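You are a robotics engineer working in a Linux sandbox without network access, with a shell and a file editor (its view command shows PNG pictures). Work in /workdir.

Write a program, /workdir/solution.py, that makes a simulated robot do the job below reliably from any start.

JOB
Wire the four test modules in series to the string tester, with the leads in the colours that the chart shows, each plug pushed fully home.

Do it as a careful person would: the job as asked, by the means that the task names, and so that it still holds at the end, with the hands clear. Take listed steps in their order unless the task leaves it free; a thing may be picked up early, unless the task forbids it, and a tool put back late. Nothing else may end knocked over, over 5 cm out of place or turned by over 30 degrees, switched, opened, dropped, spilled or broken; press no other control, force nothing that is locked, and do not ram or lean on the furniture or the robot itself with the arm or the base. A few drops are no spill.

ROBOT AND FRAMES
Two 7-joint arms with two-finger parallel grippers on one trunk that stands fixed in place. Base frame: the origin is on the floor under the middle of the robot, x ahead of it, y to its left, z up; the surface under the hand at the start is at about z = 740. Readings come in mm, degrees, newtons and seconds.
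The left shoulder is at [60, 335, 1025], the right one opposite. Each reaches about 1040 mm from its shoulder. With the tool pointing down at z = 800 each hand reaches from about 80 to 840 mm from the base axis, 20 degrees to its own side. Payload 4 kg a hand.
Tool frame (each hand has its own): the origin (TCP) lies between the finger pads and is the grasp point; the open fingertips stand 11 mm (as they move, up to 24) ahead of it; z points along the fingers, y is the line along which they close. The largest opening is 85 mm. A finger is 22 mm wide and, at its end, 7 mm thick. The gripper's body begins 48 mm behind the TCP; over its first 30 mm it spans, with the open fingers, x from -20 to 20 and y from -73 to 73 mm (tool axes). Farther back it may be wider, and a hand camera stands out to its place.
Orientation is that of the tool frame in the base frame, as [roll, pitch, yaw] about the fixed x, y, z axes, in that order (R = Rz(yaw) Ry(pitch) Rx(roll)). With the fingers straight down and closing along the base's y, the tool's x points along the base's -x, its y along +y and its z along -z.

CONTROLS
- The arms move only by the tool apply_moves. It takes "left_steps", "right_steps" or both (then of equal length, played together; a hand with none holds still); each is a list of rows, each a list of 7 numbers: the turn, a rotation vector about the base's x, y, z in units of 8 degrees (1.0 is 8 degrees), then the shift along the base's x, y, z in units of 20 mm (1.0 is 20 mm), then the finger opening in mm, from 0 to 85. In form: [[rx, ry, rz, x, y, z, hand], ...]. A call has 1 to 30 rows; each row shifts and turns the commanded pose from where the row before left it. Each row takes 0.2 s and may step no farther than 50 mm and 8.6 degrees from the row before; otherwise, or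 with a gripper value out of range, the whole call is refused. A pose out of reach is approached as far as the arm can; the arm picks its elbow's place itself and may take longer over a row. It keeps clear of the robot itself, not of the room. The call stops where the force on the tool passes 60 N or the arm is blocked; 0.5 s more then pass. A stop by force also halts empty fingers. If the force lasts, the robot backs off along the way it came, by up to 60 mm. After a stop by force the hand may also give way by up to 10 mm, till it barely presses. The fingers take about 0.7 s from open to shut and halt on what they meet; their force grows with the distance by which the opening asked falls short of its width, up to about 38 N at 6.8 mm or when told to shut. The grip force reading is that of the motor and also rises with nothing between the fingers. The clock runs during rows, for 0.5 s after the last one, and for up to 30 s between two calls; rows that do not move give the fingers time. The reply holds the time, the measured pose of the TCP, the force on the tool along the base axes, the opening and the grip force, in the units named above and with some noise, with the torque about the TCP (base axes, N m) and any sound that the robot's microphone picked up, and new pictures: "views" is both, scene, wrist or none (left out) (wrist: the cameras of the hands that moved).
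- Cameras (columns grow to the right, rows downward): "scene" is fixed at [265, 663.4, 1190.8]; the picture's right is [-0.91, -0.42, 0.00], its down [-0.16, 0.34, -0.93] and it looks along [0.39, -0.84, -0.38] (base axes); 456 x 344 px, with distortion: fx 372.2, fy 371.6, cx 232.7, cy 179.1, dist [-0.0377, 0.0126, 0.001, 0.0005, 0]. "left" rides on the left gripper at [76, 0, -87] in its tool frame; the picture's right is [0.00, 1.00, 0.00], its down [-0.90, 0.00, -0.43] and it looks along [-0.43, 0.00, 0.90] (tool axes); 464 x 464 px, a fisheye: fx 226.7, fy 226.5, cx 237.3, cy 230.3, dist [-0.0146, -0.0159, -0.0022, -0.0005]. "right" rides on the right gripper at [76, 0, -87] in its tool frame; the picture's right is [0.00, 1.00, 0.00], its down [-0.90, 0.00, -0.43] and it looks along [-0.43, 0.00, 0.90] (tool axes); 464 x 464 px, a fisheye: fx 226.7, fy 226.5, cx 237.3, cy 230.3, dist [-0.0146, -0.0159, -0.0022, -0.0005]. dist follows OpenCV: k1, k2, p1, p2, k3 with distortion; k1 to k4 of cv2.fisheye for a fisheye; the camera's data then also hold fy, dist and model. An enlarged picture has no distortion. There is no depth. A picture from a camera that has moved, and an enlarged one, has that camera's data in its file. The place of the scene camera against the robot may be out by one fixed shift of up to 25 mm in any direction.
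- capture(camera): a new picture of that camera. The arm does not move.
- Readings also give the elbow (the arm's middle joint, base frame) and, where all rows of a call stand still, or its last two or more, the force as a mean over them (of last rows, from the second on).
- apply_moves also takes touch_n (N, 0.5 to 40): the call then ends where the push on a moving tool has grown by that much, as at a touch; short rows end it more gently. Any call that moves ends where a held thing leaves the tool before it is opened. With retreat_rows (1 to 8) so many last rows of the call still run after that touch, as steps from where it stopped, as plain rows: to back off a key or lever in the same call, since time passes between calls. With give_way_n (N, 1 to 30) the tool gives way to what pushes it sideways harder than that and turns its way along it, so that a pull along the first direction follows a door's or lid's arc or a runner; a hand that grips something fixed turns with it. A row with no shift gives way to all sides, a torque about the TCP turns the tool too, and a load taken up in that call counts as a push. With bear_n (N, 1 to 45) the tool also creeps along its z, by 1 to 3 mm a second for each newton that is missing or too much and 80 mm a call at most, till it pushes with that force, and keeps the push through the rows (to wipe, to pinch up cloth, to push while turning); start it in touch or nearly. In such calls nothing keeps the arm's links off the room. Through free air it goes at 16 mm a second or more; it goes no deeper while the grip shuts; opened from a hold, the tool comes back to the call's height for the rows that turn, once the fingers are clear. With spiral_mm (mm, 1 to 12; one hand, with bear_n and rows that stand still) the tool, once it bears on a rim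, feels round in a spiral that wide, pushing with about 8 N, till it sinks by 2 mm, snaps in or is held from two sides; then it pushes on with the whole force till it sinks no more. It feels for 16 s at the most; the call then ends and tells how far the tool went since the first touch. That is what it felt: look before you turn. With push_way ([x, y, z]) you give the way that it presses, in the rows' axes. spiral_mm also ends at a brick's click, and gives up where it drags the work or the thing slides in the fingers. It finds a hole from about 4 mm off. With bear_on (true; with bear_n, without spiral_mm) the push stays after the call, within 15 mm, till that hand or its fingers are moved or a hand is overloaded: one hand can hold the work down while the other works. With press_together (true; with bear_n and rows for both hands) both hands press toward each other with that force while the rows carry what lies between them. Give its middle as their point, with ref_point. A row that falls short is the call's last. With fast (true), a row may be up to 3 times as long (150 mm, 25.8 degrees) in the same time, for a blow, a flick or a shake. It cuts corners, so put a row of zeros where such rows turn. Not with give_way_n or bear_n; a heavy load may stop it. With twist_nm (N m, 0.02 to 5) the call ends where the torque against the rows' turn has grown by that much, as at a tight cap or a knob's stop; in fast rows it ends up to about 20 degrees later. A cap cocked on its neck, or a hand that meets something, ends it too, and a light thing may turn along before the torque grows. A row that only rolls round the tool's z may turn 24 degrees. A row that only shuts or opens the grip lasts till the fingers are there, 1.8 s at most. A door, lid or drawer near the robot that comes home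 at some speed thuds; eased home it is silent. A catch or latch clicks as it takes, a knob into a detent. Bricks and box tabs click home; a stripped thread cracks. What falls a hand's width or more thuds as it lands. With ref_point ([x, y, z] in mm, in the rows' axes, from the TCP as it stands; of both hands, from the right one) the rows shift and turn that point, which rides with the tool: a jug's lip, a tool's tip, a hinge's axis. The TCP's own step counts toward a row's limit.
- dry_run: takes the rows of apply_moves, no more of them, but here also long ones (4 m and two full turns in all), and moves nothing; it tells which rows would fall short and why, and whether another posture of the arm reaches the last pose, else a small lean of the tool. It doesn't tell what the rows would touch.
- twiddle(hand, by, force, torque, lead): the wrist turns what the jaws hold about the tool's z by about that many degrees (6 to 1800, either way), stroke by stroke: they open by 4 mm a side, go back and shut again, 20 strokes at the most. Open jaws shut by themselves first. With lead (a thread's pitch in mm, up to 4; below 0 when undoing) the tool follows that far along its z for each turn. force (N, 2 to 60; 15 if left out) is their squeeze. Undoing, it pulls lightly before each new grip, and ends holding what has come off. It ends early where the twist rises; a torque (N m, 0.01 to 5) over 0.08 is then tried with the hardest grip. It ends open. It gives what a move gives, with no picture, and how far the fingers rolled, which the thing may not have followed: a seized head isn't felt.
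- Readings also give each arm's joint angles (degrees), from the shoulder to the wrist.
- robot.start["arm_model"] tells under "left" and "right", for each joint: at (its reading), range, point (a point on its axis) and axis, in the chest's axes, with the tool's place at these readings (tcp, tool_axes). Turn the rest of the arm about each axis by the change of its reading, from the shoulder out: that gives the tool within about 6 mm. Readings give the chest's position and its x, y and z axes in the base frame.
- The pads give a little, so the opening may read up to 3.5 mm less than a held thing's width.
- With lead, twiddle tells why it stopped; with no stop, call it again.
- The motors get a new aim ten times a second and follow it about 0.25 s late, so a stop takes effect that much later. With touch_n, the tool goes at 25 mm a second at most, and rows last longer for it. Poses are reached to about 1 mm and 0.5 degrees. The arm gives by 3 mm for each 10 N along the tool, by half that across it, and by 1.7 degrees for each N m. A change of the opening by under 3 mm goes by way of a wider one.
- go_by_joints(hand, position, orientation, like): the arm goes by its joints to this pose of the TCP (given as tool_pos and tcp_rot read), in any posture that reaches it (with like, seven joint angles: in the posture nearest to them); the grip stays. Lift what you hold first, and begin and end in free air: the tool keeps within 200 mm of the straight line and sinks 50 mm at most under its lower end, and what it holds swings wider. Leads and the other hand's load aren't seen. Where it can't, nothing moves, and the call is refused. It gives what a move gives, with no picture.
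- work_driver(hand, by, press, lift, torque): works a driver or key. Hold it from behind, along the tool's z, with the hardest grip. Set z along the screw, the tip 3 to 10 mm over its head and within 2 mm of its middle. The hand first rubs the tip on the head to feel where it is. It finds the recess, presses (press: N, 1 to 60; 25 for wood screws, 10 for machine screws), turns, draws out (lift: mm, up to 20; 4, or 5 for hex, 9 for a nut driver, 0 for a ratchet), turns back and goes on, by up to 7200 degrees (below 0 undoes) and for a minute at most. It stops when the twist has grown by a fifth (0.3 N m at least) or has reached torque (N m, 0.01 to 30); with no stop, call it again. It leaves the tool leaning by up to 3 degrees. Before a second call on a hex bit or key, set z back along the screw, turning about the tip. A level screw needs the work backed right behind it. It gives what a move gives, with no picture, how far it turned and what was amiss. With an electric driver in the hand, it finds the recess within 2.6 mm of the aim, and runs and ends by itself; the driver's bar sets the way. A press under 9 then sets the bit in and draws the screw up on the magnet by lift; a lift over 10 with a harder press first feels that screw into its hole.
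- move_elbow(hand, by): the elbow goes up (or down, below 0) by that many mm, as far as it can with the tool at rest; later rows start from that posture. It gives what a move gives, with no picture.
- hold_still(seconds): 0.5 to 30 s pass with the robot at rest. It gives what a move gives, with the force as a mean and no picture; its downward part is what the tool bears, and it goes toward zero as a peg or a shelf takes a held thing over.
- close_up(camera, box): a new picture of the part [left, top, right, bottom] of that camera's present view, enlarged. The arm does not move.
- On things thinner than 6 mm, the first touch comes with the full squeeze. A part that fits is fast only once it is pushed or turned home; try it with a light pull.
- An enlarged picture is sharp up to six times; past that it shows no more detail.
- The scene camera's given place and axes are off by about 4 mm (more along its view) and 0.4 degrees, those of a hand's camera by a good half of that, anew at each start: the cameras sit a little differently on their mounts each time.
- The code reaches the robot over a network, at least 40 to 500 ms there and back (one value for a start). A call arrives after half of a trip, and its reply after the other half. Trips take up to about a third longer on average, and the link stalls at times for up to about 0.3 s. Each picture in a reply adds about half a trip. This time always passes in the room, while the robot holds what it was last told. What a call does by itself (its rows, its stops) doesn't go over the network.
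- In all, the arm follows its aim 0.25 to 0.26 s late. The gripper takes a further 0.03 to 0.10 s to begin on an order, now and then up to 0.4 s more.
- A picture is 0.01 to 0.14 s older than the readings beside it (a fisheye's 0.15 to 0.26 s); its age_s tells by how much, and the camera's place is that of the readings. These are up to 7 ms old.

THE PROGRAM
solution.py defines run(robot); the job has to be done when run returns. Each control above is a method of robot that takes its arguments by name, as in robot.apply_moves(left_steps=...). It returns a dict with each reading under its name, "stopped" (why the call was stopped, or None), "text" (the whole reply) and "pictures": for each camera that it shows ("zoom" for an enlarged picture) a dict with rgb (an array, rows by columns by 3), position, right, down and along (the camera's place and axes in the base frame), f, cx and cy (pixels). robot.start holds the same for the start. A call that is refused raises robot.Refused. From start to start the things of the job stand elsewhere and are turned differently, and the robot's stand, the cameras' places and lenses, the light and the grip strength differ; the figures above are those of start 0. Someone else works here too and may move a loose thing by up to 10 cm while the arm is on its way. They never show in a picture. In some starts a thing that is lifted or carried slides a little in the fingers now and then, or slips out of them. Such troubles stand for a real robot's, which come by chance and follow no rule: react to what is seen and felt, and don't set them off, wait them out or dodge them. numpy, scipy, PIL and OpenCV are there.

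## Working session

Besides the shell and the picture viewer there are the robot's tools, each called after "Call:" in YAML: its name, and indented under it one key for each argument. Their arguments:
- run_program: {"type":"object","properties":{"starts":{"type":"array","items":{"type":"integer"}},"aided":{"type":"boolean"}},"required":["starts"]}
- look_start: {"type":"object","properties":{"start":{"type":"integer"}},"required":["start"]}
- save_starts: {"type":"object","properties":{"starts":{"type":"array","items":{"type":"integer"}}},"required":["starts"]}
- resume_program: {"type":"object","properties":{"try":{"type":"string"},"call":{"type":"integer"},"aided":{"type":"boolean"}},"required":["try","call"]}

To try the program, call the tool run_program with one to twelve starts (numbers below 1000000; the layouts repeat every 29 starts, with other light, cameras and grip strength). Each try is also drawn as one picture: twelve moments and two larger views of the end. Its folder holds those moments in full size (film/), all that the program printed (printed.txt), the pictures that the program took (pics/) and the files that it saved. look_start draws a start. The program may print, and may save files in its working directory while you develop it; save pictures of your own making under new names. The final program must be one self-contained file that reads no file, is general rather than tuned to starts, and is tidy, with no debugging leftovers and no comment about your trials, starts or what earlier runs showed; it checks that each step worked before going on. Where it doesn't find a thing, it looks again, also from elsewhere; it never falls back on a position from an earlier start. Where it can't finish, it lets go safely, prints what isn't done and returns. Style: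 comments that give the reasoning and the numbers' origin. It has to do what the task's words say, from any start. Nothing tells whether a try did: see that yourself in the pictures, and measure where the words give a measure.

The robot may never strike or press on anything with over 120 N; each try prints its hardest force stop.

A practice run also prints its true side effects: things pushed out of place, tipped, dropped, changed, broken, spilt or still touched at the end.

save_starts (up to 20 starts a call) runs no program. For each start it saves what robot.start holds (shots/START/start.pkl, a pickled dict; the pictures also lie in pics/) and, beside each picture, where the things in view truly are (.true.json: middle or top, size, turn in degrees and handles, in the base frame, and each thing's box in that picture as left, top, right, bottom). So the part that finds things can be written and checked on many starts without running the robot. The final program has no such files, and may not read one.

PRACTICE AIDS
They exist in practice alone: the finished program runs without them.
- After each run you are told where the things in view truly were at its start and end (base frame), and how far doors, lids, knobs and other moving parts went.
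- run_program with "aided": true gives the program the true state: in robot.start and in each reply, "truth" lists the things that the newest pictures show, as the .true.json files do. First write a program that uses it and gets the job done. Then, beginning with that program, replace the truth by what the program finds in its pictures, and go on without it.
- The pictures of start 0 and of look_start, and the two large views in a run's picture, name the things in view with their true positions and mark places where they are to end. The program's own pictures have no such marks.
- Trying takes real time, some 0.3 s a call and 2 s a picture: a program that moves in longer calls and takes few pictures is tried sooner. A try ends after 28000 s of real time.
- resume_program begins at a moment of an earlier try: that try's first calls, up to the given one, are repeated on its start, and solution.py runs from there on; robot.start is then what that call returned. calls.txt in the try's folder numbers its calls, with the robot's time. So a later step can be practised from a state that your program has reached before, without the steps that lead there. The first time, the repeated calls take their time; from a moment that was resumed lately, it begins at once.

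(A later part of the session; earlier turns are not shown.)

```bash
cd /workdir && md5sum solution.py dev/final_v9.py runs/059_start346/solution.py && grep -c "truth\|open(\|pickle\|imwrite\|_log" solution.py; for r in $(ls runs | awk -F_ '!s[$1]++' | head -8); do echo "$r calls=$(wc -l < runs/$r/calls.txt) lines=$(wc -l < runs/$r/solution.py) truth=$(grep -c truth runs/$r/solution.py) :: $(head -c 100 runs/$r/printed.txt | tr '\n' '|')"; done; head -12 runs/$(ls runs | head -1)/solution.py | cut -c1-140
```

```text
376c175cba010b5779670d0a65edcc6c  solution.py
376c175cba010b5779670d0a65edcc6c  dev/final_v9.py
376c175cba010b5779670d0a65edcc6c  runs/059_start346/solution.py
0
003_start0 calls=16 lines=42 truth=0 :: clock: 1.4|left_tool_pos: [599.5, 199.6, 899.9]|left_tcp_rot: [-180.0, -0.1, -179.9]|left_force: [0.
004_start0 calls=20 lines=70 truth=1 :: 2.4 left [556.3 189.6 887.7] err [ 1.43 -1.24  0.8 ] [-0.05  0.12  0.2 ] F [0.1, 0.6, 0.7] op 30.2 0
005_start0 calls=26 lines=71 truth=0 :: 1.4 left [519.6 118.8 900.1] err [-0.4 -1.2  0.1] [ 0.1  0.2 -0. ] F [0.0, 0.5, 1.0] op 13.8 0.0 J [
006_start0 calls=62 lines=93 truth=1 :: 6.8 left [474.6  92.6 888.1] err [-0.22  0.05 -0.39] [ 0.12 -0.05  0.02] F [-0.1, 0.6, 0.6] op 85.0 
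007_start0 calls=24 lines=633 truth=0 :: True [ 21.2  17.1   4.7 103.6   1.   51.6 -17.4] [479.6 208.6 960. ]|False [ -26.4   66.6 -116.5   8
008_start0 calls=308 lines=1204 truth=5 :: trying again: the pin did not go in|trying again: the blue plug lies where no hand can take it|tryin
009_start2 calls=57 lines=1224 truth=5 :: real 127 cpu 2|
010_start2 calls=41 lines=1226 truth=5 :: 3.09 times; it has an f, cx and cy of its own|['stopped', 'text', '3.09 times; it has an f, cx and c
import numpy as np, cv2, time, pickle
from scipy.spatial.transform import Rotation as Rot
def unit(v):
    v=np.asarray(v,float); return v/np.linalg.norm(v)
DOWN=np.array([[-1.,0,0],[0,1,0],[0,0,-1]])
class Bot:
    def __init__(s,robot):
        s.r=robot; s.last=robot.start; s.grip={h:min(85.,float(robot.start[h+'_opening'])) for h in('left','right')}
    def pose(s,h):
        return np.array(s.last[h+'_tool_pos'],float),Rot.from_euler('xyz',s.last[h+'_tcp_rot'],degrees=True).as_matrix()
    def rows(s,h,p,R=None,grip=None,step=40,turn=8,n=None):
        p0,R0=s.pose(h)
```

View /workdir/runs/059_start336/film.png

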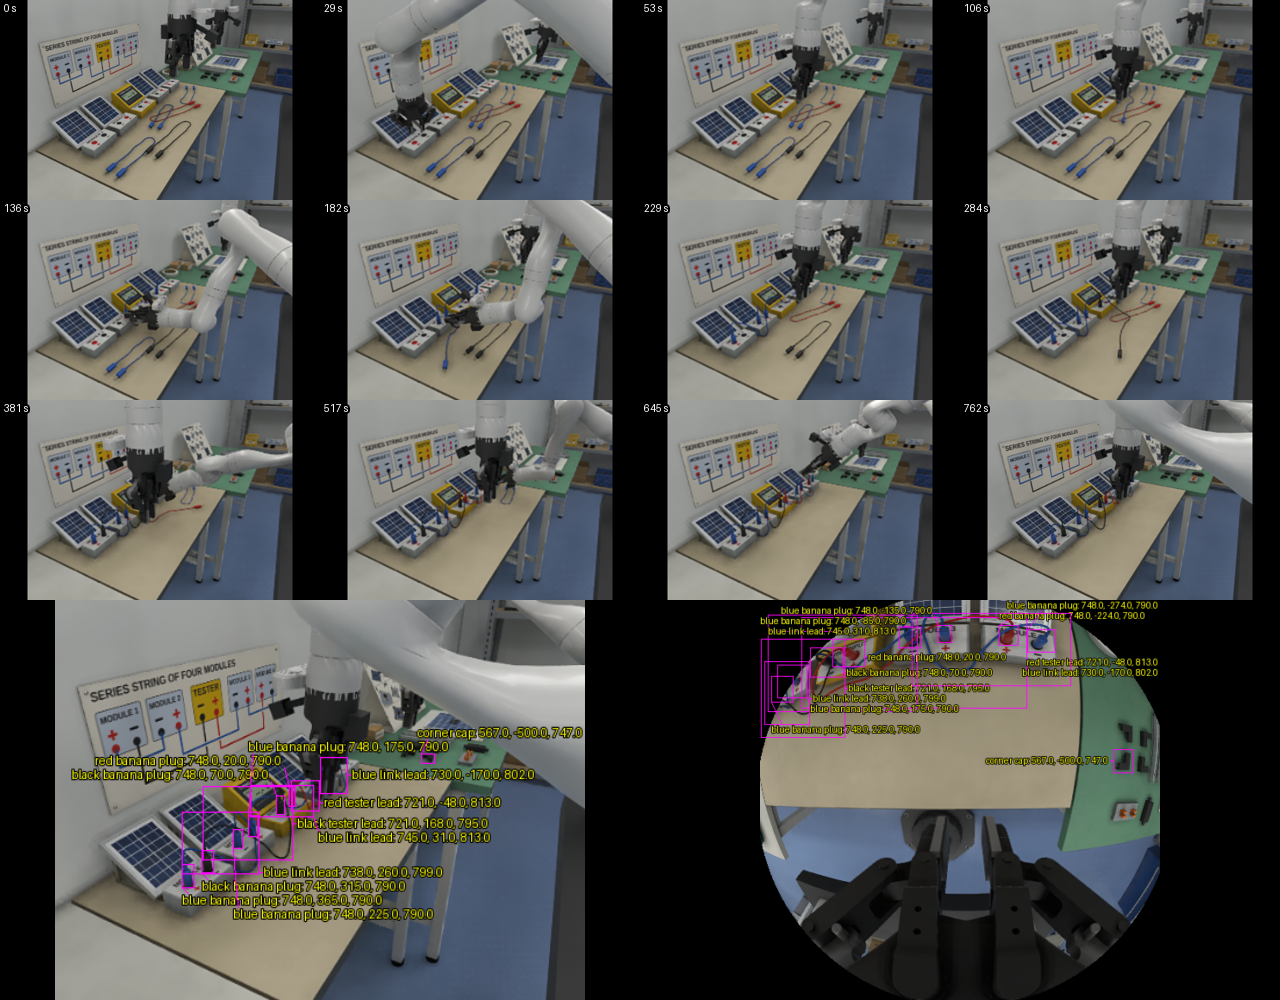

